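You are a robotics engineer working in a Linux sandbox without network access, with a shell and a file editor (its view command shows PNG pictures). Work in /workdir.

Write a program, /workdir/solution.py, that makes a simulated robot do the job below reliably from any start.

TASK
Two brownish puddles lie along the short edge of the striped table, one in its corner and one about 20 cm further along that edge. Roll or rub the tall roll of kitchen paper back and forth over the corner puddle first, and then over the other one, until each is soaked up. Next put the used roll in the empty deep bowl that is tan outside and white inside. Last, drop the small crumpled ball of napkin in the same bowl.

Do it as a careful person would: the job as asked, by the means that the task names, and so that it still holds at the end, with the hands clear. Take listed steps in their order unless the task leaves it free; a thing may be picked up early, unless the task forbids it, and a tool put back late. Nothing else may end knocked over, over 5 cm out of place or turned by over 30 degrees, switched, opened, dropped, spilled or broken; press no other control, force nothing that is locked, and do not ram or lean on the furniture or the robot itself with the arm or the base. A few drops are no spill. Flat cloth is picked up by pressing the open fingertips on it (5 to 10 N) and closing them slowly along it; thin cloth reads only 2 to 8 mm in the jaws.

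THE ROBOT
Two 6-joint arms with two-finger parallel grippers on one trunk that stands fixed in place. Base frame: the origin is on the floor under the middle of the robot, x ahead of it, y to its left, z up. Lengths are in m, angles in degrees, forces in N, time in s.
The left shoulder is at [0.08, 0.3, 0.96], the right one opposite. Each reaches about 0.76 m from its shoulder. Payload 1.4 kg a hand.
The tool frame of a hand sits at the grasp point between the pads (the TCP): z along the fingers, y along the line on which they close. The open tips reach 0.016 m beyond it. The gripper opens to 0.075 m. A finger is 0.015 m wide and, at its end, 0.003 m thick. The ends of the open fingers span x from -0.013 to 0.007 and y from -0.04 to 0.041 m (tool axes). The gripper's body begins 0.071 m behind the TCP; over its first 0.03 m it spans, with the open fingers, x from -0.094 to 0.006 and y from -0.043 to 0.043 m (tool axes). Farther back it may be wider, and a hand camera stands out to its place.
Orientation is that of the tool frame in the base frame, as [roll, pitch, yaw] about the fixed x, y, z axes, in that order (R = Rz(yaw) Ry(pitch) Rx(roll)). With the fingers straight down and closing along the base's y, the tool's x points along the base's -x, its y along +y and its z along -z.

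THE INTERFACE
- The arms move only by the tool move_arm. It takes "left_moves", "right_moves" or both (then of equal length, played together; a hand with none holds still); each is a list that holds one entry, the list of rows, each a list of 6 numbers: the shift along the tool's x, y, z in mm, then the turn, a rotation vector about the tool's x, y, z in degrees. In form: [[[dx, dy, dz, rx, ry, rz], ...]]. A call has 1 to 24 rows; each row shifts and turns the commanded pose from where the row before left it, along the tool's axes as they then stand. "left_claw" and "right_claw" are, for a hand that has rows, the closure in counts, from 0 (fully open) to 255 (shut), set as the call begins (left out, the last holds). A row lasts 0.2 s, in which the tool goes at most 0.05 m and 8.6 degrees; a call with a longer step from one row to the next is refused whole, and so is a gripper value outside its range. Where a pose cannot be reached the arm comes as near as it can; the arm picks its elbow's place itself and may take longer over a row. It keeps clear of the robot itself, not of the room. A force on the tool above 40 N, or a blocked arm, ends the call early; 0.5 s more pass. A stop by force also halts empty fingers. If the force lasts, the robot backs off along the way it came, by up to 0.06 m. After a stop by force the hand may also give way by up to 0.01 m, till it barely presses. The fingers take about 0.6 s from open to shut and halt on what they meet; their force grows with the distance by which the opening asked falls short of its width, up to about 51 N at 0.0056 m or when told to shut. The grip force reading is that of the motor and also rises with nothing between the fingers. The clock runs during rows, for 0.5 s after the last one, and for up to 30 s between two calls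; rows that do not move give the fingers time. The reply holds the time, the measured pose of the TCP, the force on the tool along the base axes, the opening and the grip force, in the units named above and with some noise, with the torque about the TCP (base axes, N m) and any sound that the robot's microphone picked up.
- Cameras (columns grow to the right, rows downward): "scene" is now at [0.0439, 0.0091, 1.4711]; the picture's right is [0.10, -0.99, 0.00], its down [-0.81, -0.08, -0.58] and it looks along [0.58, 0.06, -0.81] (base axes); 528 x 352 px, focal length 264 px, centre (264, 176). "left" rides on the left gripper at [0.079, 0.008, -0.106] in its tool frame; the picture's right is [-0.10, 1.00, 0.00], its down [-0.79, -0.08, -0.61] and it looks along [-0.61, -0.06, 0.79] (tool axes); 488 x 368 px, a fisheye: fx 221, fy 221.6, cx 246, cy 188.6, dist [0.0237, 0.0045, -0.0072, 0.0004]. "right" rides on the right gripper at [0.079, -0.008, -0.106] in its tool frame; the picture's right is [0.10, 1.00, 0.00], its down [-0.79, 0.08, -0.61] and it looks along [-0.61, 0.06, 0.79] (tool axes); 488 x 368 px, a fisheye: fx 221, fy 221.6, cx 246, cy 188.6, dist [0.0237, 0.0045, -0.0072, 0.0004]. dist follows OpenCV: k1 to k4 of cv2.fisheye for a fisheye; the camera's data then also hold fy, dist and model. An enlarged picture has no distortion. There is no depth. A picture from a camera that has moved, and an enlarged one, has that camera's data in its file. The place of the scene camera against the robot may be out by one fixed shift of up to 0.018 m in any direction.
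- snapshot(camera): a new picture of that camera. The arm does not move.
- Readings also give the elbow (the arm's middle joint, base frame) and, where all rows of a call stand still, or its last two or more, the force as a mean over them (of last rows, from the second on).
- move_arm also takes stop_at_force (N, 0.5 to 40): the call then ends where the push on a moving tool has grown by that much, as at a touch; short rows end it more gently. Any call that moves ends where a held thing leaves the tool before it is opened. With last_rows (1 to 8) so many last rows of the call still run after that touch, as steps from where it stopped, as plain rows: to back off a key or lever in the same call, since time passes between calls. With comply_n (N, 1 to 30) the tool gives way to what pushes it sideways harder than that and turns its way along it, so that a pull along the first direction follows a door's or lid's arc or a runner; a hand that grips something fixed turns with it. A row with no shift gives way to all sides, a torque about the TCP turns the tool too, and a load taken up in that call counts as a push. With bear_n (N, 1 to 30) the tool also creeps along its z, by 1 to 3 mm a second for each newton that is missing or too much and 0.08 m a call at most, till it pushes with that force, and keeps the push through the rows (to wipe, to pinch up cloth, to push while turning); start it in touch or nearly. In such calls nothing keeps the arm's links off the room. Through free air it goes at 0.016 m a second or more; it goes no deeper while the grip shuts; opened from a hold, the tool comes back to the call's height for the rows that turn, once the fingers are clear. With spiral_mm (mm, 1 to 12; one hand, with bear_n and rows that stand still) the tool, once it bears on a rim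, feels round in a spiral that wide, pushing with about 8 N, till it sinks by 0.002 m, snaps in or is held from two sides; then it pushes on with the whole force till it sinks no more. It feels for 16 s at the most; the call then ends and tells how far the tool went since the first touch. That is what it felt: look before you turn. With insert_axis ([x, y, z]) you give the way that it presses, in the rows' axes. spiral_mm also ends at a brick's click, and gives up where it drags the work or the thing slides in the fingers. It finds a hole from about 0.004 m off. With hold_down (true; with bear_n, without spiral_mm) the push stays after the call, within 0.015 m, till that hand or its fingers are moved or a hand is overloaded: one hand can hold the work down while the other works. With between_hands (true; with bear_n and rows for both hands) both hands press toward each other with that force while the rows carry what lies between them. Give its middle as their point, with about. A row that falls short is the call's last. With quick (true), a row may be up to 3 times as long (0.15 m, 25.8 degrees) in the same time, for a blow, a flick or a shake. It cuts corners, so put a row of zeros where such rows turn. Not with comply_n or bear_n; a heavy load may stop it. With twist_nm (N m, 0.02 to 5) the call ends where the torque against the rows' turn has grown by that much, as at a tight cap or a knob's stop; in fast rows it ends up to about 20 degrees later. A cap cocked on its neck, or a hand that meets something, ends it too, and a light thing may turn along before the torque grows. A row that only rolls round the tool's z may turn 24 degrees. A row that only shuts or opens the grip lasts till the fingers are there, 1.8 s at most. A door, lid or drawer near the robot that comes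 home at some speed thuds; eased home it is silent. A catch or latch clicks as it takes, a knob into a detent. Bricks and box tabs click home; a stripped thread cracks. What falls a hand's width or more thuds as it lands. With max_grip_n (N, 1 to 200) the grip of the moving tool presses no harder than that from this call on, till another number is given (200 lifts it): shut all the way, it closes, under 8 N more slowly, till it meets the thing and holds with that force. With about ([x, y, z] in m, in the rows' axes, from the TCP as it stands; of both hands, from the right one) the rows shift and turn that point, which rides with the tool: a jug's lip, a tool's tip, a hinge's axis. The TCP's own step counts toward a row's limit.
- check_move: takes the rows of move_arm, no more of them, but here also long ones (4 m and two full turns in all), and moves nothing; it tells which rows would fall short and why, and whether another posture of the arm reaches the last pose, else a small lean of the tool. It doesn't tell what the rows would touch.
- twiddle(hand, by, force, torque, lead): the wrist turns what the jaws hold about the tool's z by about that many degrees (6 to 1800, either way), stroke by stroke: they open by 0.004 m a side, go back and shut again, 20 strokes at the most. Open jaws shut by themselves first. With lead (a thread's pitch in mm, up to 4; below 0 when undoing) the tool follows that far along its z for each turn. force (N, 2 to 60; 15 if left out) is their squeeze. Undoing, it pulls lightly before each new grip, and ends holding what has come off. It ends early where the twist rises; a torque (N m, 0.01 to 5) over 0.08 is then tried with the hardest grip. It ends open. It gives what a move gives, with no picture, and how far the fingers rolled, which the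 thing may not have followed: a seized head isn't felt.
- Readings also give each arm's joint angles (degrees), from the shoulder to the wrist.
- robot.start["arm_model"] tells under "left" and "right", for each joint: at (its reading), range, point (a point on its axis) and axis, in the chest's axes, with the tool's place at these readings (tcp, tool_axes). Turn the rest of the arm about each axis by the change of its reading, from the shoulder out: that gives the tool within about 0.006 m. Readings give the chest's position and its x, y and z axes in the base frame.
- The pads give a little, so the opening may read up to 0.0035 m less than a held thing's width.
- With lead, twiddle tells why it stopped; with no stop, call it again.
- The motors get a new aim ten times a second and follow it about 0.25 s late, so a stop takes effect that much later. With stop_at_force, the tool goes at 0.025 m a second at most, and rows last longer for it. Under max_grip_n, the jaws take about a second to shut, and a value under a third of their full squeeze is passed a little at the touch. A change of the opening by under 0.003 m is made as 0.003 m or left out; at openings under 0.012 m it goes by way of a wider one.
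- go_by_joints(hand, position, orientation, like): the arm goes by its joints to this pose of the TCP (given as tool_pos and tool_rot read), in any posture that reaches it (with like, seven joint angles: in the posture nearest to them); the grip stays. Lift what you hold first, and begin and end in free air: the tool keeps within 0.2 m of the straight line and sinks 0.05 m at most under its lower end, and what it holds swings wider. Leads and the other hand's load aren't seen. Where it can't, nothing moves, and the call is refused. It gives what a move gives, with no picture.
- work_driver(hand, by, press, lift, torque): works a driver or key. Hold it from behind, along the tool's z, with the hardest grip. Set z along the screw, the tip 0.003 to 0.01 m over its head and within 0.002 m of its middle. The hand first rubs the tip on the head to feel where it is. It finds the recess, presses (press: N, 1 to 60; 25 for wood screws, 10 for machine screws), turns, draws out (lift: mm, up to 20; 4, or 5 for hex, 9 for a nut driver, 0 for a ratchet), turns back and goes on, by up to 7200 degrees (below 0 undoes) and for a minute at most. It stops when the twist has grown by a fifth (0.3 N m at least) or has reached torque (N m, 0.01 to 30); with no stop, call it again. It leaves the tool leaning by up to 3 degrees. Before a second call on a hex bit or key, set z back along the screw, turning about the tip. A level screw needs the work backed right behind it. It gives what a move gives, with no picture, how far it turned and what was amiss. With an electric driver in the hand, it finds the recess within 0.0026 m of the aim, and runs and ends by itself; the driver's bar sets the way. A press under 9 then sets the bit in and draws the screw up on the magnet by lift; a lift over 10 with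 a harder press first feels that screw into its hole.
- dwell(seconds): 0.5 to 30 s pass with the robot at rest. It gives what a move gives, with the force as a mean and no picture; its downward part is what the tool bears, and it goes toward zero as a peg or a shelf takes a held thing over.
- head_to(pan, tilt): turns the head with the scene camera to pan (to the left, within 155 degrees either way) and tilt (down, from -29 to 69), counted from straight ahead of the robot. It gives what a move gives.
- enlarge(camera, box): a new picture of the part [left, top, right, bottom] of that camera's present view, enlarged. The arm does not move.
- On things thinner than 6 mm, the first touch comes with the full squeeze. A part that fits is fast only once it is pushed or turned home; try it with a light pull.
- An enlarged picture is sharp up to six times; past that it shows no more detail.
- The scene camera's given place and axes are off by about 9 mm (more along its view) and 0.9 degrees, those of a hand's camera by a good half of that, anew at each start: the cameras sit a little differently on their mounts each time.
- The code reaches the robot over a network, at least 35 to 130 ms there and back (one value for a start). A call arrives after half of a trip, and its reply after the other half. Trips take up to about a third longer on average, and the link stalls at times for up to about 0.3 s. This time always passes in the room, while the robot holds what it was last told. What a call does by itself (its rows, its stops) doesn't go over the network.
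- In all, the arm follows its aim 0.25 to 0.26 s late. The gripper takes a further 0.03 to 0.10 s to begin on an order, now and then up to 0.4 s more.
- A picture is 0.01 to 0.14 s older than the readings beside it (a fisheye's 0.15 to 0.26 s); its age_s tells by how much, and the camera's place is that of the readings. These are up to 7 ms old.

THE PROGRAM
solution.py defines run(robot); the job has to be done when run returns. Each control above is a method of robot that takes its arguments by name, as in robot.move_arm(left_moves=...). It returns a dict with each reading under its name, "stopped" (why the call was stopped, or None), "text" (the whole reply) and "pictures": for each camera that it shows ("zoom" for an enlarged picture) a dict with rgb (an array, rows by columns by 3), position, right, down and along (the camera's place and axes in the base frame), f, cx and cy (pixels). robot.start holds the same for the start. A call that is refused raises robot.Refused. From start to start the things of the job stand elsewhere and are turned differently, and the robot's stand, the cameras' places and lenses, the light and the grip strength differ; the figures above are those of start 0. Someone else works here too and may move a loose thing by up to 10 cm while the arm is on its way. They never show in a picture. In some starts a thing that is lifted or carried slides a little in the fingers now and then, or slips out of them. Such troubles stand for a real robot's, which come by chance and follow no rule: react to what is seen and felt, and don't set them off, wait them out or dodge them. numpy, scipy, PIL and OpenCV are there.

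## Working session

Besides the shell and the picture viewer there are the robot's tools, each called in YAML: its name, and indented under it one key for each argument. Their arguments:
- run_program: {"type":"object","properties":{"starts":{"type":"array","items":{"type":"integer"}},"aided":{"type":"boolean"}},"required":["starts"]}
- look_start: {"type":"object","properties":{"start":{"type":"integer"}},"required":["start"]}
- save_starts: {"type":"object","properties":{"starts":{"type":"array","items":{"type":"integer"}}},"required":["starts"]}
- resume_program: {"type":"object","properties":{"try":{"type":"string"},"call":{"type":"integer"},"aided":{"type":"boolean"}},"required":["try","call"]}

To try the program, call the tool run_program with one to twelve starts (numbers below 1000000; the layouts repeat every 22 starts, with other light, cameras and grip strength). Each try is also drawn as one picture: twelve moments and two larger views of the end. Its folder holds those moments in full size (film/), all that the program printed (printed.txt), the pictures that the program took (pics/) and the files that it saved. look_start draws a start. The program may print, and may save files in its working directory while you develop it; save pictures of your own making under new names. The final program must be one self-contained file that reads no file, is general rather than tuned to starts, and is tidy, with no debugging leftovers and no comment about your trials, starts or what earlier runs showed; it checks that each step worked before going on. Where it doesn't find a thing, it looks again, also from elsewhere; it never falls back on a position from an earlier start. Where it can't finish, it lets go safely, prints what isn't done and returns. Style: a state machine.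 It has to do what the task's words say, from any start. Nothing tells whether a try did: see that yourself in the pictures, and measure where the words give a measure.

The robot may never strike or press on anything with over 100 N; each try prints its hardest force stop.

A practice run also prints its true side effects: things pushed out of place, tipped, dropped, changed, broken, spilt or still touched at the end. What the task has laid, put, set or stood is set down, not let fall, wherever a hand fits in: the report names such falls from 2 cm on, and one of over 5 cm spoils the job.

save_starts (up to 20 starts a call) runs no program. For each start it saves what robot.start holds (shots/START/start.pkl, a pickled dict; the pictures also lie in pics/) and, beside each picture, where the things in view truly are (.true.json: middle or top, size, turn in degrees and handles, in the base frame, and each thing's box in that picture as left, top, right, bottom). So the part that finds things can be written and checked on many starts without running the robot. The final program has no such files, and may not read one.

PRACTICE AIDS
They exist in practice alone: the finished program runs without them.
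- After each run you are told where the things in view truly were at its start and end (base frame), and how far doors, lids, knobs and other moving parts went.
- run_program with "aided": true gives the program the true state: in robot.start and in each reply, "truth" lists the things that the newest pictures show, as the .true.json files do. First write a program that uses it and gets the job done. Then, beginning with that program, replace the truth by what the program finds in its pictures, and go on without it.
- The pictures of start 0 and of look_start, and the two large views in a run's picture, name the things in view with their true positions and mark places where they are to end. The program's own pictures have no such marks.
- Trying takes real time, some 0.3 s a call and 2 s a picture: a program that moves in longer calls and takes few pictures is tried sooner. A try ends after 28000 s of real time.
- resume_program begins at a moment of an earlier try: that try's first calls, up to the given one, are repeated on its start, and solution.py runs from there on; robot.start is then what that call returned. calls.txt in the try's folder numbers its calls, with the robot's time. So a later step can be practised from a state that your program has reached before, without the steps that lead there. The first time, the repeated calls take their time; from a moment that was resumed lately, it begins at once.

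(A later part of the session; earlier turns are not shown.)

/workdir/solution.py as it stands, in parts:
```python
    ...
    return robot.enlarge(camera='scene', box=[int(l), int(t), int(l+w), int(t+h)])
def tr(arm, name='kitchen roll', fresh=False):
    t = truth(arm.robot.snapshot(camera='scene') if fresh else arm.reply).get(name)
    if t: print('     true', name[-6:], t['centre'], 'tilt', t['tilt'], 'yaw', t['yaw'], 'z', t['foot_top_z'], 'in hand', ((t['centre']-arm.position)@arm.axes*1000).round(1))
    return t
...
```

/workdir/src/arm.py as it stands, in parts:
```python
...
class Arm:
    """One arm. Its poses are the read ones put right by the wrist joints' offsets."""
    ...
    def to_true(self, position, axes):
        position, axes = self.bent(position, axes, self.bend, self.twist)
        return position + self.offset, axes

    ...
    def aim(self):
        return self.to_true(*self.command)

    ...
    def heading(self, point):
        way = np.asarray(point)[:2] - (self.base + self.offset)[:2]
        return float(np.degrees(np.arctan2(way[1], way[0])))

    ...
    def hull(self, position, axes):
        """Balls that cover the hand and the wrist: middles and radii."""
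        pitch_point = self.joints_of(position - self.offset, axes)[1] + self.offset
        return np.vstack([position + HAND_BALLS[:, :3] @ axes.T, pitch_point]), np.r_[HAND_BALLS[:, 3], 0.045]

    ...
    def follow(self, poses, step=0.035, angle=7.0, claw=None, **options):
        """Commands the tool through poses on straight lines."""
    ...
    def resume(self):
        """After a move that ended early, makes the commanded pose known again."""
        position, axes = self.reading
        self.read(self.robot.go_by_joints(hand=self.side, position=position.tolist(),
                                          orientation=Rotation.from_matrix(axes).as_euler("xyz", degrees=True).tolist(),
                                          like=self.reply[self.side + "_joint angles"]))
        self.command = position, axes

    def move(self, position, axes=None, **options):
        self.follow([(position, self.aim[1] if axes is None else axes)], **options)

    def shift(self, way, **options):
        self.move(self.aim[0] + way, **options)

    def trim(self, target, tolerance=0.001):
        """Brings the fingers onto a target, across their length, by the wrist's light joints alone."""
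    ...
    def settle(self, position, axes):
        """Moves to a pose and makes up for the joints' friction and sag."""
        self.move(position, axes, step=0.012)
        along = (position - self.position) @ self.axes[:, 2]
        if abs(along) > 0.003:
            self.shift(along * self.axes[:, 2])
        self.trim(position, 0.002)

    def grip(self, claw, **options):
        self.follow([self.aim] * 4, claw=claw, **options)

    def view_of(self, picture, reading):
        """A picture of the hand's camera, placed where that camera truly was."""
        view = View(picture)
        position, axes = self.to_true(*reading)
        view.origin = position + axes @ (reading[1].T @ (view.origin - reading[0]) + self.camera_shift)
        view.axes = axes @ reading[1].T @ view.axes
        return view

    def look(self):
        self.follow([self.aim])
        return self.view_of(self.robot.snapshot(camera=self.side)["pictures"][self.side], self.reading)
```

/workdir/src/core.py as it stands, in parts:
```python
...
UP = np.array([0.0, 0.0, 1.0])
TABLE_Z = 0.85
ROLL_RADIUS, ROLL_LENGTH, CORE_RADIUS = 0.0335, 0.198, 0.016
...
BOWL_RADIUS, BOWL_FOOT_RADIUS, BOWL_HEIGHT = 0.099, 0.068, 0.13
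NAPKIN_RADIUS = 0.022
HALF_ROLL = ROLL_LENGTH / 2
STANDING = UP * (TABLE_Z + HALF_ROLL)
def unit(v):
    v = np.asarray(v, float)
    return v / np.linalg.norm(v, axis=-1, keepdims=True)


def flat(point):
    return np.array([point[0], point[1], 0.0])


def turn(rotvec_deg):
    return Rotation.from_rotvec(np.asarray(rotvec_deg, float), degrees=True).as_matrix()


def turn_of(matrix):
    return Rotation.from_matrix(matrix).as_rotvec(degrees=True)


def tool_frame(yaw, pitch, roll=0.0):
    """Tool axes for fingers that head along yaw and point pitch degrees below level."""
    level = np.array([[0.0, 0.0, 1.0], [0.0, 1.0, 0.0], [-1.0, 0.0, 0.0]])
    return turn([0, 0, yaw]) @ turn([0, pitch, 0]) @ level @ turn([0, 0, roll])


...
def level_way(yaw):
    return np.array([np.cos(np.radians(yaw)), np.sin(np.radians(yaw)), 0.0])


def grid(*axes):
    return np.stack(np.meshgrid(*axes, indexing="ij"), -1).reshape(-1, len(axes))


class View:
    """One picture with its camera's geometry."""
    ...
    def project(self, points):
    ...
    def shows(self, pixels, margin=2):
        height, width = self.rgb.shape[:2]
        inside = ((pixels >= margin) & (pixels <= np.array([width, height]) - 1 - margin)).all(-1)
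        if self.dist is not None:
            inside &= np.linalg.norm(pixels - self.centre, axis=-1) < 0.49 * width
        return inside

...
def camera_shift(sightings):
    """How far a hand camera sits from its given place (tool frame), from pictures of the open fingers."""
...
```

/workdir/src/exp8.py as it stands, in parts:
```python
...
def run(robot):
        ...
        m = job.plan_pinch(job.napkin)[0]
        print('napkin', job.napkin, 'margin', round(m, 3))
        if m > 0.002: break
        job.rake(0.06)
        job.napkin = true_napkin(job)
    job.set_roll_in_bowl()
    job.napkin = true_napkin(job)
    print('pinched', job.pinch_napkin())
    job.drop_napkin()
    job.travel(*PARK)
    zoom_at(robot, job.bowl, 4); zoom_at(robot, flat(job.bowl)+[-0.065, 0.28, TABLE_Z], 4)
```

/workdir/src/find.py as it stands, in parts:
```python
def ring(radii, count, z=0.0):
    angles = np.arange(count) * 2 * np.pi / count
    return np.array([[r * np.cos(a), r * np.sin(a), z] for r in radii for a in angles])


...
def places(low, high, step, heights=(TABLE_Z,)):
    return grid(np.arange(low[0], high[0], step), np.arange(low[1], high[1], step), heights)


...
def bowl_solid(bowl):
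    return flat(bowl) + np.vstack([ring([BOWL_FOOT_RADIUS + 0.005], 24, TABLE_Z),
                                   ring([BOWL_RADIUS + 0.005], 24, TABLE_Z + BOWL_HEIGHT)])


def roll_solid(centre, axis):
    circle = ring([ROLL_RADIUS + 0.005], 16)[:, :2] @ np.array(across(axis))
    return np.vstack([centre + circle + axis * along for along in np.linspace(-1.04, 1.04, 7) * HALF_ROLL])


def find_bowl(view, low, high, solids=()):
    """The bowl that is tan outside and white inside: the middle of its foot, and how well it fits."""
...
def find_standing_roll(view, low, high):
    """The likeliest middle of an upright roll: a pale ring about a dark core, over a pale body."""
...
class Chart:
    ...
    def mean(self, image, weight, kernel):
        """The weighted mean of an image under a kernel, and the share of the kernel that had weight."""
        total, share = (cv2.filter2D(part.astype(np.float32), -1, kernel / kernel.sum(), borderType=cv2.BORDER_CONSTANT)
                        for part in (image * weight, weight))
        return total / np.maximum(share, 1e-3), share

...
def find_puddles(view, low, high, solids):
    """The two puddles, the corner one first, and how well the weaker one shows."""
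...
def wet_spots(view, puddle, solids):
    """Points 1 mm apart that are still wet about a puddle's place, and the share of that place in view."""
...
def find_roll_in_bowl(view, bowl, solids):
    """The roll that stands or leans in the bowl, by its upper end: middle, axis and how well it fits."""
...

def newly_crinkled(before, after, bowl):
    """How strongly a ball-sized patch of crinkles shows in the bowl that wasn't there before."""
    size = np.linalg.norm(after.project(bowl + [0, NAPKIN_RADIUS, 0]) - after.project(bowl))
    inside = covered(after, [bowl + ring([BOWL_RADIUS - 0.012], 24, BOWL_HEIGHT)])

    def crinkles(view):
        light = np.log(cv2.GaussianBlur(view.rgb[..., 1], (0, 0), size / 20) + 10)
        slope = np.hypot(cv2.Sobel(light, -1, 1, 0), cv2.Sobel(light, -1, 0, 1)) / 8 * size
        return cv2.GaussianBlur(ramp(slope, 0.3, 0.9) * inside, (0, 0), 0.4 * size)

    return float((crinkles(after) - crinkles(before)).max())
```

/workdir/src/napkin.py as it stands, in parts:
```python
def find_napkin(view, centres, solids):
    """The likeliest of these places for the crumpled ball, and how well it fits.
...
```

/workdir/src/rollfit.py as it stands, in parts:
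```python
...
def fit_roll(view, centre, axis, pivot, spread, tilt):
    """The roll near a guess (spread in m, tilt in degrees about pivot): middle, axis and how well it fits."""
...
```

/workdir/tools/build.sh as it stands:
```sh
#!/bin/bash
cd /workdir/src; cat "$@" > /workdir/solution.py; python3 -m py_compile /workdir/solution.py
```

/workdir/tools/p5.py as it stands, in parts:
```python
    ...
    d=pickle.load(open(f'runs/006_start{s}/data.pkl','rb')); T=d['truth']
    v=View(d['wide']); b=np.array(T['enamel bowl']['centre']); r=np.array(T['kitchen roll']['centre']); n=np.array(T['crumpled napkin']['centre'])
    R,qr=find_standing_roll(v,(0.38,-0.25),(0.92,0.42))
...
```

View /workdir/view/m.png

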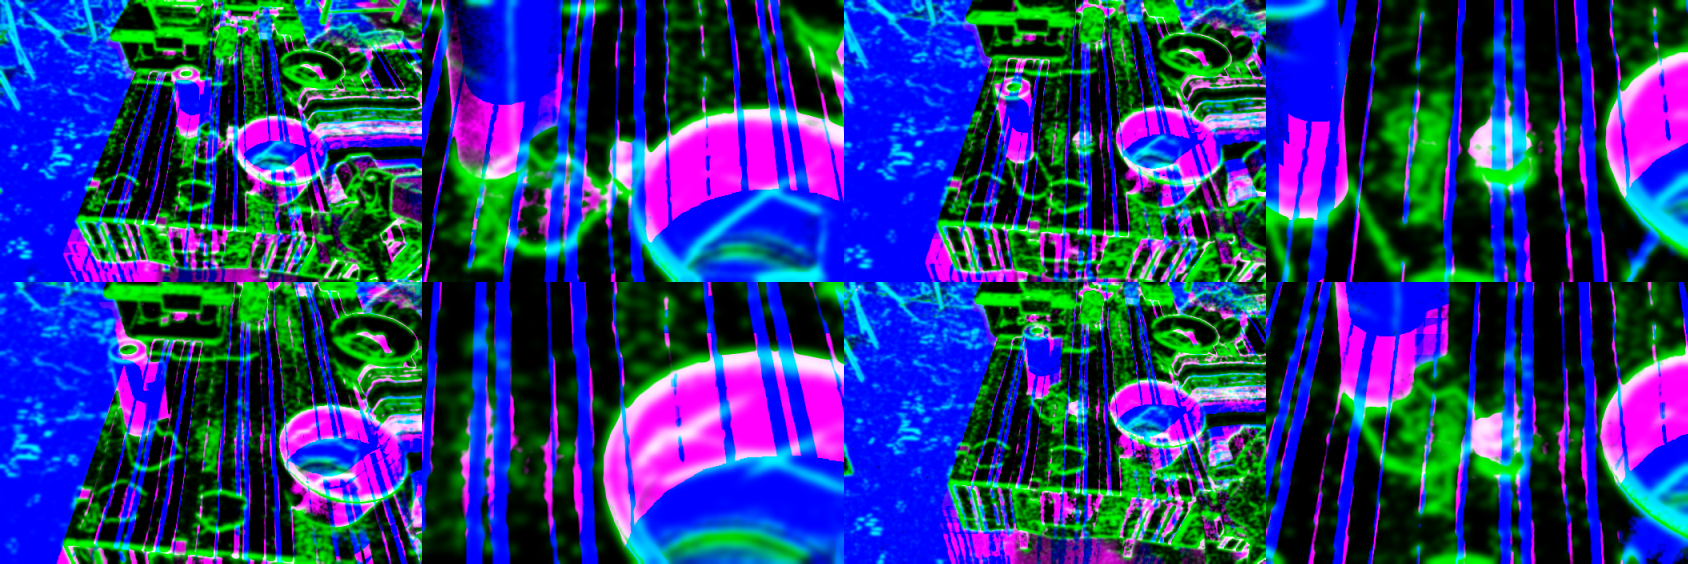

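```bash
cd /workdir; cat > src/hands.py <<'E'


GRIP_PITCH, GRIP_DEPTH = 36, 0.017
PARKED = np.array([0.33, 0.42, 1.08]), tool_frame(25, 50)


def bowl_distance(points, bowl):
    """How far points lie from the bowl's wall."""
    local = np.stack([np.linalg.norm(points[..., :2] - bowl[:2], axis=-1) - BOWL_FOOT_RADIUS,
                      points[..., 2] - TABLE_Z], -1)
    wall = np.array([BOWL_RADIUS - BOWL_FOOT_RADIUS, BOWL_HEIGHT])
    return np.linalg.norm(local - np.clip(local @ wall / (wall @ wall), 0, 1)[..., None] * wall, axis=-1)


def rod_distance(points, centre, axis):
    """How far points lie from a roll's body."""
    along = (points - centre) @ axis
    aside = np.linalg.norm(points - centre - along[..., None] * axis, axis=-1) - ROLL_RADIUS
    beyond = np.abs(along) - HALF_ROLL
    return np.hypot(np.maximum(aside, 0), np.maximum(beyond, 0)) + np.minimum(np.maximum(aside, beyond), 0)


def roll_frame(yaw, lean=0.0, sway=0.0):
    """Axes of a roll whose top leans back, against yaw, and sways to the right."""
    return turn([0, 0, yaw]) @ turn([0, -lean, 0]) @ turn([sway, 0, 0])


def lowest_of(centre, axis):
    """The height of a roll's lowest edge above the table."""
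    return centre[2] - abs(axis[2]) * HALF_ROLL - np.hypot(*axis[:2]) * ROLL_RADIUS - TABLE_Z


def best_of(plans):
    """Of plans that each begin with their merit, the rest of the best one."""
    return max(plans, key=lambda plan: plan[0])[1:]


class Hold:
    """How the roll sits in the hand; its axis points to the held end."""

    def __init__(self, arm, centre, axis):
        self.centre, self.axis = (centre - arm.position) @ arm.axes, axis @ arm.axes

    @property
    def pitch(self):
        """The hand's pitch at which the roll hangs upright."""
        return np.degrees(np.arctan2(-self.axis[2], -self.axis[0]))

    def roll(self, position, axes):
        return position + axes @ self.centre, axes @ self.axis

    def pose(self, place, height, frame):
        """The hand's pose that brings the roll's foot over place, its lowest edge at this height above the table."""
        left = unit(np.array([0.0, 1.0, 0.0]) - self.axis * self.axis[1])
        axes = frame @ np.array([np.cross(left, self.axis), left, self.axis])
        foot = flat(place) + UP * (TABLE_Z + height + ROLL_RADIUS * np.hypot(*frame[:2, 2]))
        return foot - axes @ (self.centre - self.axis * HALF_ROLL), axes


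class Handling:
    """The left arm's moves among the things on the table."""

    def __init__(self, robot):
        self.arm = Arm(robot, "left")
        self.bowl = self.napkin = self.roll = self.hold = None
        self.sightings = []

    def clearance(self, position, axes, ignore=()):
        """The least room between the hand, with the roll if it holds it, and the things around."""
        middles, radii = self.arm.hull(position, axes)
        room = [middles[:, 2] - radii - TABLE_Z + 0.012]
        if self.hold and "roll" not in ignore:
            centre, axis = self.hold.roll(position, axes)
            middles = np.vstack([middles, centre + np.outer(np.linspace(-0.085, 0.085, 7), axis)])
            radii = np.r_[radii, [ROLL_RADIUS + 0.003] * 7]
        if self.roll is not None and "roll" not in ignore:
            room.append(rod_distance(middles, *self.roll) - radii)
        if self.bowl is not None:
            room.append(bowl_distance(middles, self.bowl) - radii)
        if self.napkin is not None and "napkin" not in ignore:
            room.append(np.linalg.norm(middles - self.napkin, axis=1) - radii - NAPKIN_RADIUS)
        return np.concatenate(room).min()

    def path_room(self, poses):
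        """The least room on the straight way through these poses; below 0 also where the arm doesn't reach."""
        room = 1.0
        for (a, a_axes), (b, b_axes) in zip(poses[:-1], poses[1:]):
            swing = turn_of(a_axes.T @ b_axes)
            for share in np.linspace(0, 1, 2 + int(np.linalg.norm(b - a) / 0.02 + np.linalg.norm(swing) / 8))[1:]:
                pose = a + share * (b - a), a_axes @ turn(share * swing)
                room = min(room, self.clearance(*pose), 0.04 + 10 * self.arm.spare(*pose))
                if self.hold:
                    room = min(room, lowest_of(*self.hold.roll(*pose)))
        return room

    def travel(self, position, axes, step=0.025):
        """Goes to a pose by the plainest way that keeps clear of things."""
        start, goal = self.arm.aim, self.within_reach(position, axes)

        def drawn(pose, back, up):
            return self.within_reach(pose[0] - back * level_way(self.arm.heading(pose[0])) + up * UP, pose[1])

        ways = [[goal]]
        for back, up in ((0, 0.04), (0.05, 0.02), (0.04, 0.08), (0.12, 0.05), (0.08, 0.15), (0.16, 0.15)):
            ways += [[drawn(goal, back, up), goal], [drawn(start, back, up), goal],
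                     [drawn(start, back, up), drawn(goal, back, up), goal]]
        wanted = min(0.04, self.path_room([start, start]), self.path_room([goal, goal])) - 0.004
        rooms = []
        for way in ways:
            rooms.append(self.path_room([start] + way))
            if rooms[-1] >= wanted:
                break
        if max(rooms) < max(wanted, 0.01): print('  tight way', round(max(rooms), 3), round(wanted, 3))  # DEBUG
        self.arm.follow(ways[int(np.argmax(rooms))], step=step)

    def within_reach(self, position, axes):
        """The pose, drawn in as far as the arm needs."""
        for _ in range(60):
            if not -1 < self.arm.spare(position, axes) < 0.003:
                break
            position = position - 0.004 * level_way(self.arm.heading(position))
        return position, axes

    def rise(self, height):
        self.arm.move(*self.within_reach(self.arm.position + height * UP, self.arm.axes), step=0.012)

    def sink(self, depth, step=0.004):
        """Lowers the hand by depth; returns True as soon as it bears on something."""
        arm, stalled = self.arm, 0
        goal = arm.position[2] - depth
        while arm.position[2] > goal + 0.0015:
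            before = arm.position[2]
            arm.shift(-step * UP)
            stalled = stalled + 1 if before - arm.position[2] < 0.45 * step else 0
            if stalled == 2:
                return True
        return False

    def close_on(self, least_gap, most_gap):
        """Shuts the fingers; whether they hold something of this width, which is watched from then on."""
        self.arm.grip(255)
        holds = least_gap < self.arm.gap < most_gap
        self.arm.least_gap = least_gap if holds else -1.0
        return holds

    def open_hand(self):
        self.hold, self.arm.least_gap = None, -1.0
        self.arm.grip(0)

    def calibrate(self, centre, axis):
        """Finds the wrist's offsets from sightings of the roll, which stands upright on the table."""
        arm = self.arm
        self.sightings.append((arm.reading, (centre - arm.position) @ arm.axes, axis @ arm.axes))

        def misses(offsets):
            arm.calibrate(*offsets)
            found = []
            for reading, centre, axis in self.sightings:
                position, axes = arm.to_true(*reading)
                found += [((position + axes @ centre)[2] - STANDING[2]) / 0.002, *np.degrees(axes[:2] @ axis) / 1.5]
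            return found

        arm.calibrate(*least_squares(misses, [arm.bend, arm.twist], loss="soft_l1").x)
        return arm.position + arm.axes @ self.sightings[-1][1]

    def study_roll(self):
        """Looks at the standing roll with the hand's camera; False if it isn't where it was thought to be."""
        arm = self.arm
        for distance, height, pitch in ((0.15, 0.07, 35), (0.11, 0.06, 27)):
            centre = self.roll[0]
            yaw = arm.heading(centre)
            distance = min(distance, np.linalg.norm((centre - arm.base)[:2]) - 0.28)
            self.travel(centre - distance * level_way(yaw) + height * UP, tool_frame(yaw, pitch), step=0.03)
            spread, tilt = (0.008, 2) if self.sightings else (0.02, 4)
            centre, axis, quality = fit_roll(arm.look(), centre, UP, arm.position, spread, tilt)
            print('  study', centre, np.degrees(axis[:2]), round(quality, 2))  # DEBUG
            if quality < 0.22:
                return False
            self.roll = self.calibrate(centre, axis), UP
        return True

    def grip_point(self, top, yaw, pitch, past):
        """Where the fingers hold the roll above its loose sheet, their middle past its axis by so much."""
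        angle = np.radians(pitch)
        return top + past * level_way(yaw) + UP * (0.007 / np.cos(angle) - past * np.tan(angle) - GRIP_DEPTH)

    def plan_grip(self):
        """The steepest grip on the standing roll that the arm reaches: yaw, pitch and how far past the axis."""
        top = self.roll[0] + UP * HALF_ROLL
        plans = []
        for aside, pitch, past in grid([0, -12, 12, -24], np.arange(GRIP_PITCH, -17, -2), [0.002, -0.004]):
            yaw = self.arm.heading(top) + aside
            point, axes = self.grip_point(top, yaw, pitch, past), tool_frame(yaw, pitch)
            spare = min(self.arm.spare(point + rise * UP, axes) for rise in (0, 0.03))
            room = self.clearance(point, axes, ["roll"])
            merit = pitch - 0.3 * abs(aside) + 2000 * past + 8000 * (min(spare, 0.002) + min(room, 0.015))
            plans.append((merit, yaw, pitch, past))
        return best_of(plans)

    def grasp_standing_roll(self):
        """Lowers the open fingers round the roll's top under the hand camera's eye and shuts them."""
        arm = self.arm
        yaw, pitch, past = self.plan_grip()
        axes, ahead = tool_frame(yaw, pitch), level_way(yaw)
        top = self.roll[0] + UP * HALF_ROLL
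        print('  plan', round(yaw), pitch, past)  # DEBUG
        self.travel(self.grip_point(top, yaw, pitch, past) - 0.05 * ahead + 0.055 * UP, axes)
        for back in (0.05, 0.0):
            arm.settle(self.grip_point(top, yaw, pitch, past) - back * ahead + 0.04 * UP, axes)
            centre, axis, quality = fit_roll(arm.look(), top - UP * HALF_ROLL, UP, top, 0.004, 1.0)
            top = centre + axis * HALF_ROLL
            print('  near', top, np.degrees(axis[:2]), round(quality, 2))  # DEBUG
            if quality < 0.18:
                return False
        point = self.grip_point(top, yaw, pitch, past)
        arm.shift(point + 0.026 * UP - arm.position, step=0.008)
        arm.trim(point + 0.026 * UP)
        self.sink(0.013)
        arm.trim(flat(point) + UP * arm.position[2])
        self.sink(arm.position[2] - point[2])
        print('  sunk', ((arm.position - point) * 1000).round(1)); tr(arm)  # DEBUG
        if arm.position[2] > point[2] + 0.009 or not self.close_on(0.035, 0.07):
            return False
        self.hold, self.roll = Hold(arm, top - UP * HALF_ROLL, UP), None
        print('  hold', (self.hold.centre*1000).round(1), arm.gap)  # DEBUG
        return True

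    def upright_over(self, place, height):
        return self.hold.pose(place, height, roll_frame(self.arm.heading(place)))

    def lift_roll(self, height=0.07):
        self.rise(height - lowest_of(*self.hold.roll(self.arm.position, self.arm.axes)))

    def touch_down(self, place):
        """Brings the held roll upright onto the table."""
        self.travel(*self.upright_over(place, 0.06))
        self.arm.move(*self.upright_over(place, 0.022), step=0.01)
        return self.sink(0.05)

    def let_roll_go(self):
        self.arm.shift(0.004 * UP)
        self.roll = self.hold.roll(self.arm.position, self.arm.axes)
        self.open_hand()
        self.rise(0.065)

    def rub(self, tracks):
        """Rubs the roll's foot back and forth across the fingers, on tracks given by middle and half length."""
        arm, first = self.arm, tracks[0][0]
        if not self.touch_down(first):
            return False
        frame, height = roll_frame(arm.heading(first)), lowest_of(*self.hold.roll(*arm.aim))
        print('  touched', round(lowest_of(*self.hold.roll(arm.position, arm.axes)), 4), round(height, 4))  # DEBUG
        for middle, half in tracks:
            ends = [middle + frame[:, 1] * half * side for side in (0, 1, -1, 1, -1, 0)]
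            arm.follow([self.hold.pose(self.off_bowl(end), height, frame) for end in ends], step=0.012)
        self.lift_roll()
        return True

    def off_bowl(self, place):
        """The place, moved out to where an upright roll stays clear of the bowl."""
        way = flat(place - self.bowl)
        return place + unit(way) * max(0.0, BOWL_RADIUS + ROLL_RADIUS + 0.012 - np.linalg.norm(way))

    def plan_pinch(self, ball):
        """The room that the arm has to spare when it takes the ball, and its best pose for that."""
        plans = []
        for aside, pitch in grid([0, -15, 15, -30, 30], np.arange(42, 71, 4)):
            axes = tool_frame(self.arm.heading(ball) + aside, pitch)
            point = flat(ball) + UP * (TABLE_Z + 0.026)
            poses = [(point + rise * UP, axes) for rise in (0, 0.04)]
            ignore = ["napkin", "roll"] if self.hold else ["napkin"]
            margin = min(min(self.arm.spare(*pose), self.clearance(*pose, ignore) - 0.008) for pose in poses)
            plans.append((min(margin, 0.012) + 2e-5 * (pitch - 0.5 * abs(aside)), margin, point, axes))
        return best_of(plans)

    def rake_pose(self, ball, pull, gap, aside):
        """The pose that sets the roll's foot behind the ball, as upright as the reach allows."""
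        plans = []
        for lean in range(0, 55, 3):
            frame = roll_frame(self.arm.heading(ball) + aside, lean)
            axis = frame[:, 2]
            normal = unit(pull - UP * (pull @ axis) / axis[2])
            on_axis = ball - normal * (ROLL_RADIUS + NAPKIN_RADIUS + gap)
            foot = on_axis + axis * (TABLE_Z + 0.009 + ROLL_RADIUS * np.hypot(*axis[:2]) - on_axis[2]) / axis[2]
            position, axes = self.hold.pose(foot, 0.009, frame)
            plans.append((min(self.arm.spare(position + 0.03 * UP, axes), 0.004) - 1e-6 * lean, position, axes))
        position, axes = self.within_reach(*best_of(plans))
        while rod_distance(ball, *self.hold.roll(position, axes)) < NAPKIN_RADIUS - 0.004:
            position = position + 0.002 * UP
        return position, axes

    def rake(self, length=0.06):
        """Draws the ball nearer with the roll's foot, by one short pull."""
        arm, ball, plans = self.arm, self.napkin, []
        for veer in (0, 20, 40, 60):
            pull = level_way(arm.heading(ball) + 180 - veer)
            gain = min(self.plan_pinch(ball + pull * length)[0], 0.012)
            for aside in (0, -15, -30):
                poses = [self.rake_pose(ball + pull * length * share, pull, 0.014 * (share == 0), aside)
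                         for share in np.linspace(0, 1, 4)]
                room = min(self.clearance(*pose, ["napkin"]) for pose in poses)
                perch = lowest_of(*self.hold.roll(*poses[0]))
                merit = 3 * min(room, 0.015) + min(room, 0.04) + 0.5 * gain - 2 * perch + 2e-5 * (aside - veer)
                plans.append((merit, poses, pull, (veer, aside, room, perch, gain)))
        poses, pull, info = best_of(plans)
        print('  rake', np.round(info, 3))  # DEBUG
        position, axes = poses[0]
        self.travel(position + 0.06 * UP, axes)
        arm.settle(position + 0.03 * UP, axes)
        arm.shift(-0.02 * UP, step=0.008)
        arm.trim(position)
        for before, after in zip(poses[:-1], poses[1:]):
            arm.move(arm.aim[0] + after[0] - before[0], after[1] @ before[1].T @ arm.aim[1], step=0.006, angle=3)
            arm.trim(after[0], 0.003)
        self.napkin = ball + pull * length
        self.lift_roll(0.075)

    def bowl_way(self):
        """Poses that lead the roll from above the rim to just above the bowl's floor, leaning as it will rest."""
        yaw, poses = self.arm.heading(self.bowl), []
        for height, short in ((0.16, 0.02), (0.09, 0.015), (0.024, 0.022)):
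            for lean in range(20, 50, 2):
                frame = roll_frame(yaw, lean, 14)
                pose = self.hold.pose(self.bowl - short * unit(flat(frame[:, 2])), height, frame)
                if self.arm.spare(*pose) > 0.006:
                    break
            poses.append(pose)
        return poses

    def pinch_napkin(self):
        """From above the ball, lowers the fingers round it and shuts them."""
        arm = self.arm
        _, point, axes = self.plan_pinch(self.napkin)
        arm.settle(*self.within_reach(point + 0.04 * UP, axes))
        arm.shift(-0.018 * UP, step=0.008)
        self.sink(arm.position[2] - point[2])
        arm.trim(point, 0.003)
        tr(arm, 'crumpled napkin')  # DEBUG
        if not self.close_on(0.006, 0.06):
            return False
        self.napkin = None
        self.rise(0.08)
        return True

    def drop_pose(self):
        """The pose from which the ball falls into the freest part of the bowl."""
        plans = []
        spots = self.bowl + np.vstack([ring([0.03, 0.05], 12)])
        for spot in spots:
            fall = spot + np.outer([0.06, 0.1, 0.14], UP)
            free = min(rod_distance(fall, *self.roll).min(), 0.06)
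            for height, pitch in grid([0.17, 0.2, 0.23], np.arange(0, 51, 10)):
                point, axes = spot + height * UP, tool_frame(self.arm.heading(spot), pitch)
                room, spare = self.clearance(point, axes), self.arm.spare(point, axes)
                merit = 10 * min(spare, 0.004) + 3 * min(room, 0.015) + min(room, 0.04) + free - 0.1 * height
                plans.append((merit, point, axes))
        return best_of(plans)
E
cat > src/job.py <<'E'


WORK_LOW, WORK_HIGH = np.array([0.32, -0.4]), np.array([0.92, 0.44])
HEAD_POSES = ((8, 48), (0, 54), (16, 42))
RAKE_RANGE = 0.9


def block(low, high, top):
    return grid([low[0], high[0]], [low[1], high[1]], [TABLE_Z, TABLE_Z + top])


def about(point, reach, top=0.0):
    return block(point[:2] - reach, point[:2] + reach, top)


def box_about(view, points):
    """The part of a picture, of the picture's own shape, that holds these points."""
    size = np.array(view.rgb.shape[1::-1], float)
    pixels = np.clip(view.project(points), 0, size)
    part = size * np.clip((np.ptp(pixels, axis=0) / size).max(), 1 / 6, 1)
    corner = np.clip((pixels.min(0) + pixels.max(0) - part) / 2, 0, size - part)
    return [int(round(value)) for value in (*corner, *(corner + part))]


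def tracks_over(spots):
    """A few short tracks that together pass over these spots."""
    tracks = []
    while len(spots) > 8 and len(tracks) < 5:
        sample = spots[::1 + len(spots) // 300]
        crowds = np.linalg.norm(sample[:, None] - spots, axis=-1) < 0.022
        crowd = crowds[np.argmax(crowds.sum(1))]
        tracks.append((spots[crowd].mean(0), 0.016))
        spots = spots[~crowd]
    return tracks


class Eyes:
    """Enlarged pictures of places on the table."""

    def __init__(self, robot, arm):
        self.robot, self.arm = robot, arm
        self.shift, self.turns, self.whole = np.zeros(3), 0, None

    def turn_head(self):
        pan, tilt = HEAD_POSES[self.turns % len(HEAD_POSES)]
        self.turns += 1
        self.robot.head_to(pan=pan, tilt=tilt)
        self.whole = View(self.robot.snapshot(camera="scene")["pictures"]["scene"])

    def scene(self, points):
        box = box_about(self.whole, points - self.shift)
        view = View(self.robot.enlarge(camera="scene", box=box)["pictures"]["zoom"])
        view.origin += self.shift
        return view

    def hand(self, whole, points):
        reply = self.robot.enlarge(camera=self.arm.side, box=box_about(whole, points))
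        return self.arm.view_of(reply["pictures"]["zoom"], self.arm.reading)


class State(Enum):
    """The job's states; each is handled by the method of its name."""

    SURVEY = "survey"
    CALIBRATE = "calibrate_cameras"
    TAKE_ROLL = "take_roll"
    REGRIP = "regrip"
    RUB = "rub_puddle"
    CHECK_PUDDLE = "check_puddle"
    RAKE = "rake_napkin"
    STOW_ROLL = "stow_roll"
    TAKE_NAPKIN = "take_napkin"
    DROP_NAPKIN = "drop_napkin"
    DONE = "done"
    GIVE_UP = "give_up"


MOST_VISITS = {State.SURVEY: 14, State.RUB: 12, State.CHECK_PUDDLE: 12, State.RAKE: 14}


class Job(Handling):
    """The state machine."""

    def __init__(self, robot):
        super().__init__(robot)
        self.eyes = Eyes(robot, self.arm)
        self.calibrated = False
        self.puddles, self.soaked, self.passes, self.leftovers = None, 0, 0, None
        self.napkin_near = self.roll_stowed = self.napkin_dropped = False
        self.start_view = self.arm.view_of(robot.start["pictures"]["left"], self.arm.reading)

    def run(self):
        arm = self.arm
        arm.camera_shift = camera_shift([(self.start_view, arm.position, arm.axes)])
        arm.move(arm.position + [-0.035, 0, 0.16], tool_frame(0, 55))
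        self.eyes.turn_head()
        state, visits = State.SURVEY, Counter()
        while state not in (State.DONE, State.GIVE_UP):
            visits[state] += 1
            print(state.name, round(arm.reply['time_s']))  # DEBUG
            try:
                state = getattr(self, state.value)() if visits[state] <= MOST_VISITS.get(state, 6) else State.GIVE_UP
            except (Blocked, Lost, arm.robot.Refused) as trouble:
                print('TROUBLE', repr(trouble))  # DEBUG
                state = self.recover(trouble)
        self.finish()

    def next_step(self):
        """The state that takes up the first thing not yet done."""
        if self.roll_stowed:
            return State.DONE if self.napkin_dropped else State.TAKE_NAPKIN
        if not self.hold:
            return State.SURVEY
        if self.hold.pitch < GRIP_PITCH - 12:
            return State.REGRIP
        if self.soaked < 2:
            return State.RUB
        return State.STOW_ROLL if self.napkin_near else State.RAKE

    def recover(self, trouble):
        """Frees the hand upward after a move that ended early or a thing that slipped away."""
        try:
            self.arm.least_gap = -1.0
            self.arm.resume()
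            if isinstance(trouble, Lost) or not self.hold:
                self.open_hand()
            self.rise(0.08)
        except (Blocked, self.arm.robot.Refused):
            return State.GIVE_UP
        return self.next_step()

    def finish(self):
        """Sets down what is still held, draws the hand clear and tells what isn't done."""
        try:
            if self.hold:
                self.touch_down(self.free_place())
                self.let_roll_go()
            self.open_hand()
            self.travel(*PARKED)
        except (Blocked, Lost, self.arm.robot.Refused):
            print("The hand could not be drawn clear.")
        steps = {"the corner puddle is not soaked up": self.soaked > 0,
                 "the second puddle is not soaked up": self.soaked > 1,
                 "the roll is not in the bowl": self.roll_stowed,
                 "the napkin is not known to be in the bowl": self.napkin_dropped}
        for step, done in steps.items():
            if not done:
                print("Not done:", step)

    def solids(self):
        """What hides parts of the table."""
        rolls = [self.hold.roll(self.arm.position, self.arm.axes) if self.hold else self.roll]
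        return ([bowl_solid(self.bowl)] * (self.bowl is not None)
                + [roll_solid(*roll) for roll in rolls if roll is not None])

    def see_roll(self, guess):
        """The upright roll near a guess, as the scene camera sees it closely, or None."""
        view = self.eyes.scene(about(guess, 0.07, ROLL_LENGTH + 0.02))
        centre, axis, quality = fit_roll(view, guess, UP, guess, 0.015, 0.7)
        print('  see roll', centre, round(quality, 2))  # DEBUG
        return centre if quality > 0.2 else None

    def see_bowl(self):
        """Finds the bowl anew, past the hand and what it holds; returns how far it has moved, or None."""
        view = self.eyes.scene(about(self.bowl, 0.21, BOWL_HEIGHT))
        bowl, fit = find_bowl(view, self.bowl[:2] - 0.13, self.bowl[:2] + 0.13, self.arm.solids() + self.solids()[1:])
        print('  see bowl', bowl, round(fit, 2), 'err', terr(self, 'enamel bowl', bowl)); keep('bowl', view, self)  # DEBUG
        if fit < 0.55:
            return None
        moved, self.bowl = np.linalg.norm(bowl - self.bowl), bowl
        return moved

    def napkin_places(self):
        centres = places(WORK_LOW, WORK_HIGH, 0.005, [TABLE_Z + 0.02])
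        return centres[(np.linalg.norm((centres - self.arm.base)[:, :2], axis=1) < RAKE_RANGE)
                       & (np.linalg.norm((centres - self.bowl)[:, :2], axis=1) > BOWL_FOOT_RADIUS + NAPKIN_RADIUS)]

    def spot_napkin(self, view, enlarge, solids):
        """The ball's place, first picked in a wide view and then borne out in an enlarged one, or None."""
        centres = self.napkin_places()
        pixels = view.project(centres)
        centres = centres[view.shows(pixels, 6) & (np.linalg.norm(centres - view.origin, axis=1) < 1.2)]
        for _ in range(2):
            if len(centres) < 100:
                break
            guess, fit = find_napkin(view, centres, solids)
            print('  napkin?', guess, round(fit, 2), 'err', terr(self, 'crumpled napkin', guess)); keep('nap', view, self, solids)  # DEBUG
            if fit < 0.3:
                break
            close = enlarge(about(guess, 0.1))
            ball, fit = find_napkin(close, guess + grid(*[np.arange(-0.03, 0.031, 0.002)] * 2, [0]), solids)
            print('  napkin!', ball, round(fit, 2), 'err', terr(self, 'crumpled napkin', ball)); keep('napz', close, self, solids)  # DEBUG
            if fit > 0.55:
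                return ball
            centres = centres[np.linalg.norm(centres - guess, axis=1) > 0.04]
        return None

    def napkin_by_scene(self):
        view = self.eyes.scene(block(WORK_LOW, WORK_HIGH, 0.05))
        return self.spot_napkin(view, self.eyes.scene, self.solids() + self.arm.solids())

    def napkin_by_hand(self):
        view = self.arm.look()
        return self.spot_napkin(view, lambda points: self.eyes.hand(view, points), self.solids())

    def stand_aside(self):
        """Takes the arm out of the scene camera's way, a held roll staying over the table."""
        self.travel(*(self.upright_over(self.puddles[0], 0.06) if self.hold else PARKED))

    def locate_napkin(self):
        """Looks for the ball with the scene camera, then behind the bowl with the hand's; True if it is found."""
        behind = self.bowl + 0.19 * unit(flat(self.bowl - self.eyes.whole.origin))
        target, self.napkin = behind if self.napkin is None else self.napkin, None
        self.stand_aside()
        self.see_bowl()
        self.napkin = self.napkin_by_scene()
        for bearing, target in ((-42, target), (-60, behind), (-25, behind)):
            if self.napkin is not None:
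                break
            camera = target - 0.3 * level_way(bearing)
            if self.hold:
                yaw = bearing + 38
                self.travel(*self.hold.pose(self.off_bowl(camera + 0.14 * level_way(yaw)), 0.07, roll_frame(yaw)))
            else:
                self.travel(flat(camera + 0.14 * level_way(bearing)) + UP * (TABLE_Z + 0.21), tool_frame(bearing, 55))
            self.napkin = self.napkin_by_hand()
        return self.napkin is not None

    def survey(self):
        """From a parked arm, finds the bowl, the roll, the puddles and, if it shows, the napkin."""
        self.travel(*PARKED, step=0.035)
        view = self.eyes.scene(block(WORK_LOW, WORK_HIGH, ROLL_LENGTH))
        bowl, bowl_fit = find_bowl(view, WORK_LOW, WORK_HIGH)
        guess, roll_fit = find_standing_roll(view, WORK_LOW, WORK_HIGH)
        print('  bowl', bowl, round(bowl_fit, 2), 'err', terr(self, 'enamel bowl', bowl, True), 'roll', guess, round(roll_fit, 2)); keep('survey', view, self)  # DEBUG
        centre = self.see_roll(guess) if roll_fit > 0.7 else None
        if bowl_fit < 0.6 or centre is None:
            self.eyes.turn_head()
            return State.SURVEY
        self.bowl, self.roll = bowl, (centre, UP)
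        self.napkin = self.spot_napkin(view, self.eyes.scene, self.solids())
        if not self.calibrated:
            return State.CALIBRATE
        self.roll = flat(centre) + STANDING, UP
        if self.puddles is None:
            puddles, fit = find_puddles(view, WORK_LOW - 0.06, WORK_HIGH, self.solids())
            print('  puddles', puddles, round(fit, 2), 'rel', [((p - ttrue(self, 'enamel bowl'))[:2] * 1000).round() for p in puddles])  # DEBUG
            if fit < 0.4:
                self.eyes.turn_head()
                return State.SURVEY
            self.puddles = puddles
        return State.TAKE_ROLL

    def calibrate_cameras(self):
        """Ties the wrist's and the scene camera's errors to the standing roll, which must stay put meanwhile."""
        before = self.roll[0]
        if self.study_roll():
            self.travel(*PARKED, step=0.035)
            after = self.see_roll(before)
            if after is not None and np.linalg.norm(flat(after - before)) < 0.015:
                self.eyes.shift += flat(self.roll[0]) + STANDING - (before + after) / 2
                print('  shift', self.eyes.shift * 1000, 'cal', round(self.arm.bend, 1), round(self.arm.twist, 1))  # DEBUG
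                self.calibrated = True
        return State.SURVEY

    def take_roll(self):
        if not self.grasp_standing_roll():
            self.open_hand()
            self.rise(0.06)
            return State.SURVEY
        self.lift_roll()
        return self.next_step()

    def free_place(self):
        """A dry place well inside the table where the roll can stand and be taken again at its best pitch."""
        corner, plans = self.puddles[0], []
        for place in corner + grid(np.arange(0.06, 0.17, 0.01), np.arange(-0.16, -0.02, 0.01), [0]):
            pose = place + UP * (ROLL_LENGTH + 0.03), tool_frame(self.arm.heading(place), GRIP_PITCH)
            room = [min(np.linalg.norm(place - puddle) for puddle in self.puddles) - 0.085, self.arm.spare(*pose),
                    np.linalg.norm(place - self.bowl) - 0.18, corner[1] - place[1] - 0.03]
            if self.napkin is not None:
                room.append(np.linalg.norm(flat(place - self.napkin)) - 0.08)
            plans.append((min(room), place))
        return best_of(plans)[0]

    def regrip(self):
        """Stands the roll on the table within easy reach, to take it anew."""
        if not self.touch_down(self.free_place()):
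            return self.next_step()
        self.let_roll_go()
        self.roll = flat(self.roll[0]) + STANDING, UP
        return State.TAKE_ROLL

    def rub_puddle(self):
        puddle = self.puddles[self.soaked]
        ahead = 0.027 * level_way(self.arm.heading(puddle))
        tracks = [(puddle, 0.028), (puddle + ahead, 0.022), (puddle - ahead, 0.022)]
        self.rub(tracks if self.leftovers is None else tracks_over(self.leftovers))
        self.passes += 1
        return State.CHECK_PUDDLE

    def check_puddle(self):
        """Looks at the rubbed place from over the other one, where the roll neither hides nor shades it."""
        puddle = self.puddles[self.soaked]
        self.travel(*self.upright_over(self.puddles[1 - self.soaked], 0.06))
        view = self.eyes.scene(about(puddle, 0.11))
        self.leftovers, seen = wet_spots(view, puddle, self.solids() + self.arm.solids())
        print('  wet', len(self.leftovers), round(seen, 2), [((t[0]-puddle)[:2]*1000).round() for t in tracks_over(self.leftovers)]); keep('wet', view, self, puddle)  # DEBUG
        if len(self.leftovers) <= (25 if self.passes < 3 else 250):
            self.soaked, self.passes, self.leftovers = self.soaked + 1, 0, None
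        return self.next_step()

    def rake_napkin(self):
        """While the roll is at hand, draws the ball to where the fingers can take it."""
        if not self.locate_napkin() or self.plan_pinch(self.napkin)[0] > 0.008:
            self.napkin_near = True
        else:
            self.rake()
        return self.next_step()

    def stow_roll(self):
        """Sets the roll down in the bowl."""
        arm = self.arm
        self.travel(*self.bowl_way()[0])
        moved = self.see_bowl()
        if moved is None:
            self.stand_aside()
            self.see_bowl()
        if moved is None or moved > 0.015:
            return State.STOW_ROLL
        arm.follow(self.bowl_way(), step=0.012)
        touched = self.sink(0.045)
        print('  in bowl', touched, round(lowest_of(*self.hold.roll(arm.position, arm.axes)), 3)); tr(arm)  # DEBUG
        if not touched or lowest_of(*self.hold.roll(arm.position, arm.axes)) > 0.03:
            self.arm.follow(self.bowl_way()[::-1], step=0.012)
            return State.STOW_ROLL
        self.let_roll_go()
        self.stand_aside()
        self.see_bowl()
        view = self.eyes.scene(about(self.bowl, 0.14, ROLL_LENGTH))
        centre, axis, fit = find_roll_in_bowl(view, self.bowl, [])
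        print('  roll in bowl', centre, axis, round(fit, 2), 'err', terr(self, 'kitchen roll', centre)); keep('stowed', view, self)  # DEBUG
        if fit > 0.7:
            self.roll = centre, axis
        self.roll_stowed = True
        return self.next_step()

    def take_napkin(self):
        if not self.locate_napkin():
            return State.TAKE_NAPKIN
        for _ in range(3):
            margin, point, axes = self.plan_pinch(self.napkin)
            print('  pinch', round(margin, 3), point, np.degrees(np.arcsin(-axes[2, 2])))  # DEBUG
            if margin < -0.004:
                return State.GIVE_UP
            self.travel(point + 0.085 * UP, axes)
            ball = self.napkin_by_hand()
            if ball is None:
                return State.TAKE_NAPKIN
            moved, self.napkin = np.linalg.norm(ball - self.napkin), ball
            if moved < 0.025:
                break
        if self.pinch_napkin():
            return State.DROP_NAPKIN
        self.open_hand()
        self.rise(0.08)
        return State.TAKE_NAPKIN

    def drop_napkin(self):
        """Lets the ball fall into the bowl beside the roll, and makes sure that it lies there."""
        around = about(self.bowl, 0.12, BOWL_HEIGHT)
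        before = self.eyes.scene(around)
        for _ in range(3):
            self.travel(*self.drop_pose())
            if (self.see_bowl() or 0) < 0.02:
                break
        print('  drop', self.arm.position - self.bowl); tr(self.arm, 'crumpled napkin')  # DEBUG
        self.open_hand()
        self.travel(*PARKED)
        after = self.eyes.scene(around)
        print('  crinkled', newly_crinkled(before, after, self.bowl), 'true', ttrue(self, 'crumpled napkin', True) - self.bowl); keep('before', before, self); keep('after', after, self)  # DEBUG
        self.napkin_dropped = newly_crinkled(before, after, self.bowl) > 0.25 or not self.locate_napkin()
        return self.next_step()


def run(robot):
    Job(robot).run()
E
sed -i '1i from collections import Counter\nfrom enum import Enum\n' src/core.py
cat > src/dev.py <<'E'

import pickle
np.set_printoptions(precision=3, suppress=True, linewidth=200)
KNOWN, KEPT, LAST = {}, [], {}
def truth(robot_reply):
    found = {t['name']: t for t in robot_reply.get('truth', [])}
    KNOWN.update(found)
    return found
def ttrue(job, name, fresh=False):
    truth(job.arm.reply)
    return np.array(KNOWN[name]['centre']) if name in KNOWN else np.full(3, np.nan)
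def terr(job, name, p, fresh=False):
    return ((p - ttrue(job, name))[:2] * 1000).round()
def keep(tag, view, job, *more):
    truth(job.arm.reply)
    d = dict(vars(view)); d['rgb'] = view.rgb.astype(np.uint8); del d['smooth']
    hold = job.hold and (job.hold.centre, job.hold.axis)
    KEPT.append(tag)
    pickle.dump((d, dict(KNOWN), more, dict(bowl=job.bowl, pose=(job.arm.position, job.arm.axes), hold=hold)), open(f'v{len(KEPT):03d}_{tag}.pkl', 'wb'))
def tr(arm, name='kitchen roll'):
    truth(arm.reply); t = KNOWN.get(name)
    if t: print('     true', name[-6:], t['centre'], 'tilt', t['tilt'], 'in hand', ((t['centre']-arm.position)@arm.axes*1000).round(1))
def watch(arm):
    T = truth(arm.reply); now = round(arm.reply['time_s'])
    if arm.reply.get('sound'): print('     ~', now, 'sound', arm.reply['sound'])
    for name, t in T.items():
        held = arm.least_gap > 0 and name == ('kitchen roll' if arm.least_gap > 0.02 else 'crumpled napkin')
        p = (t['centre']-arm.position)@arm.axes if held else np.array(t['centre'])
        if name in LAST and LAST[name][0] == held and np.linalg.norm(p-LAST[name][1]) < (0.005 if held or name == 'enamel bowl' else 0.012): continue
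        if name in LAST and LAST[name][0] == held: print('     ~', now, name[-6:], 'IN HAND' if held else 'moved', (LAST[name][1]*1000).round(), '->', (p*1000).round(), 'tilt', t.get('tilt'), 'gap', arm.gap)
        LAST[name] = held, p
import builtins
_log = open('log.txt', 'w')
def print(*a, **k):
    builtins.print(*a, **k, file=_log, flush=True)
E
cat > tools/b.sh <<'E'
#!/bin/bash
cd /workdir; tools/build.sh core.py arm.py rollfit.py find.py napkin.py dev.py hands.py job.py; python3 -m pyflakes solution.py 2>/dev/null
E
cat > tools/lg.sh <<'E'
#!/bin/bash
# lg.sh RUN[_startN] [grep -v pattern]
for d in /workdir/runs/$1*; do [[ $1 == *_start* && $d != */$1 ]] && continue; echo "== ${d##*_start}"; cut -c1-200 $d/log.txt | sed 's/n roll //; s/array//g; s/  */ /g; s/\[ /[/g; s/ \]/]/g; s/\. / /g; s/\.\]/]/g' | grep -vE "${2:-^$}"; done
E
chmod +x tools/*.sh; tools/b.sh
```

```text
(no output)
```

run_program:
  starts: [11,2]
  aided: true

```text
start 11: the program ran to its end; ended at 279 s after 241 calls; force stops 0; side effects: none; picture: runs/018_start11/film.png
truly, at the start (base frame, m): kitchen roll middle [0.795, 0.103, 0.949], turned 114.0 degrees; enamel bowl middle [0.59, -0.23, 0.915], turned -90.0 degrees; crumpled napkin middle [0.76, -0.161, 0.87], turned -115.0 degrees; dough crate middle [0.675, -0.495, 0.896], turned -86.0 degrees; dough crate lid middle [0.675, -0.495, 0.945], turned -86.0 degrees; striped cloth middle [0.678, -0.49, 0.946], its own corners [[0.447, -0.337, 0.933], [0.483, -0.67, 0.925], [0.893, -0.639, 0.928], [0.864, -0.323, 0.908]], 92% lying open
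truly, at the end (base frame, m): kitchen roll middle [0.546, -0.233, 0.955], turned 66.0 degrees; enamel bowl middle [0.59, -0.23, 0.915], turned -90.0 degrees; crumpled napkin middle [0.601, -0.179, 0.874], turned 23.0 degrees; dough crate middle [0.675, -0.495, 0.896], turned -86.0 degrees; dough crate lid middle [0.675, -0.495, 0.945], turned -86.0 degrees; striped cloth middle [0.678, -0.49, 0.946], its own corners [[0.447, -0.337, 0.933], [0.483, -0.67, 0.925], [0.893, -0.639, 0.928], [0.864, -0.323, 0.908]], 92% lying open
truly, parts that move: red storage box latch turns from 0 (shut) to 80 (open) degrees: -0 at the start, -0 to -0 on the way, -0 at the end; red storage box lid turns from 0 (shut) to 110 (open) degrees: -0 at the start, -0 to -0 on the way, -0 at the end

start 2: the program ran to its end; ended at 157 s after 125 calls; force stops 0; side effects: none; picture: runs/018_start2/film.png
truly, at the start (base frame, m): kitchen roll middle [0.733, 0.137, 0.949], turned 65.0 degrees; enamel bowl middle [0.54, -0.18, 0.915], turned -90.0 degrees; crumpled napkin middle [0.639, 0.122, 0.87], turned -43.0 degrees; dough crate middle [0.625, -0.445, 0.896], turned -86.0 degrees; dough crate lid middle [0.625, -0.445, 0.945], turned -86.0 degrees; striped cloth middle [0.628, -0.44, 0.946], its own corners [[0.397, -0.287, 0.933], [0.433, -0.62, 0.925], [0.843, -0.589, 0.928], [0.814, -0.273, 0.908]], 92% lying open
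truly, at the end (base frame, m): kitchen roll middle [0.496, -0.185, 0.956], turned 16.0 degrees; enamel bowl middle [0.54, -0.18, 0.915], turned -90.0 degrees; crumpled napkin middle [0.583, -0.15, 0.874], turned -58.0 degrees; dough crate middle [0.625, -0.445, 0.896], turned -86.0 degrees; dough crate lid middle [0.625, -0.445, 0.945], turned -86.0 degrees; striped cloth middle [0.628, -0.44, 0.946], its own corners [[0.397, -0.287, 0.933], [0.433, -0.62, 0.925], [0.843, -0.589, 0.928], [0.814, -0.273, 0.908]], 92% lying open
truly, parts that move: red storage box latch turns from 0 (shut) to 80 (open) degrees: -0 at the start, -0 to -0 on the way, -0 at the end; red storage box lid turns from 0 (shut) to 110 (open) degrees: -0 at the start, -0 to -0 on the way, -0 at the end
```

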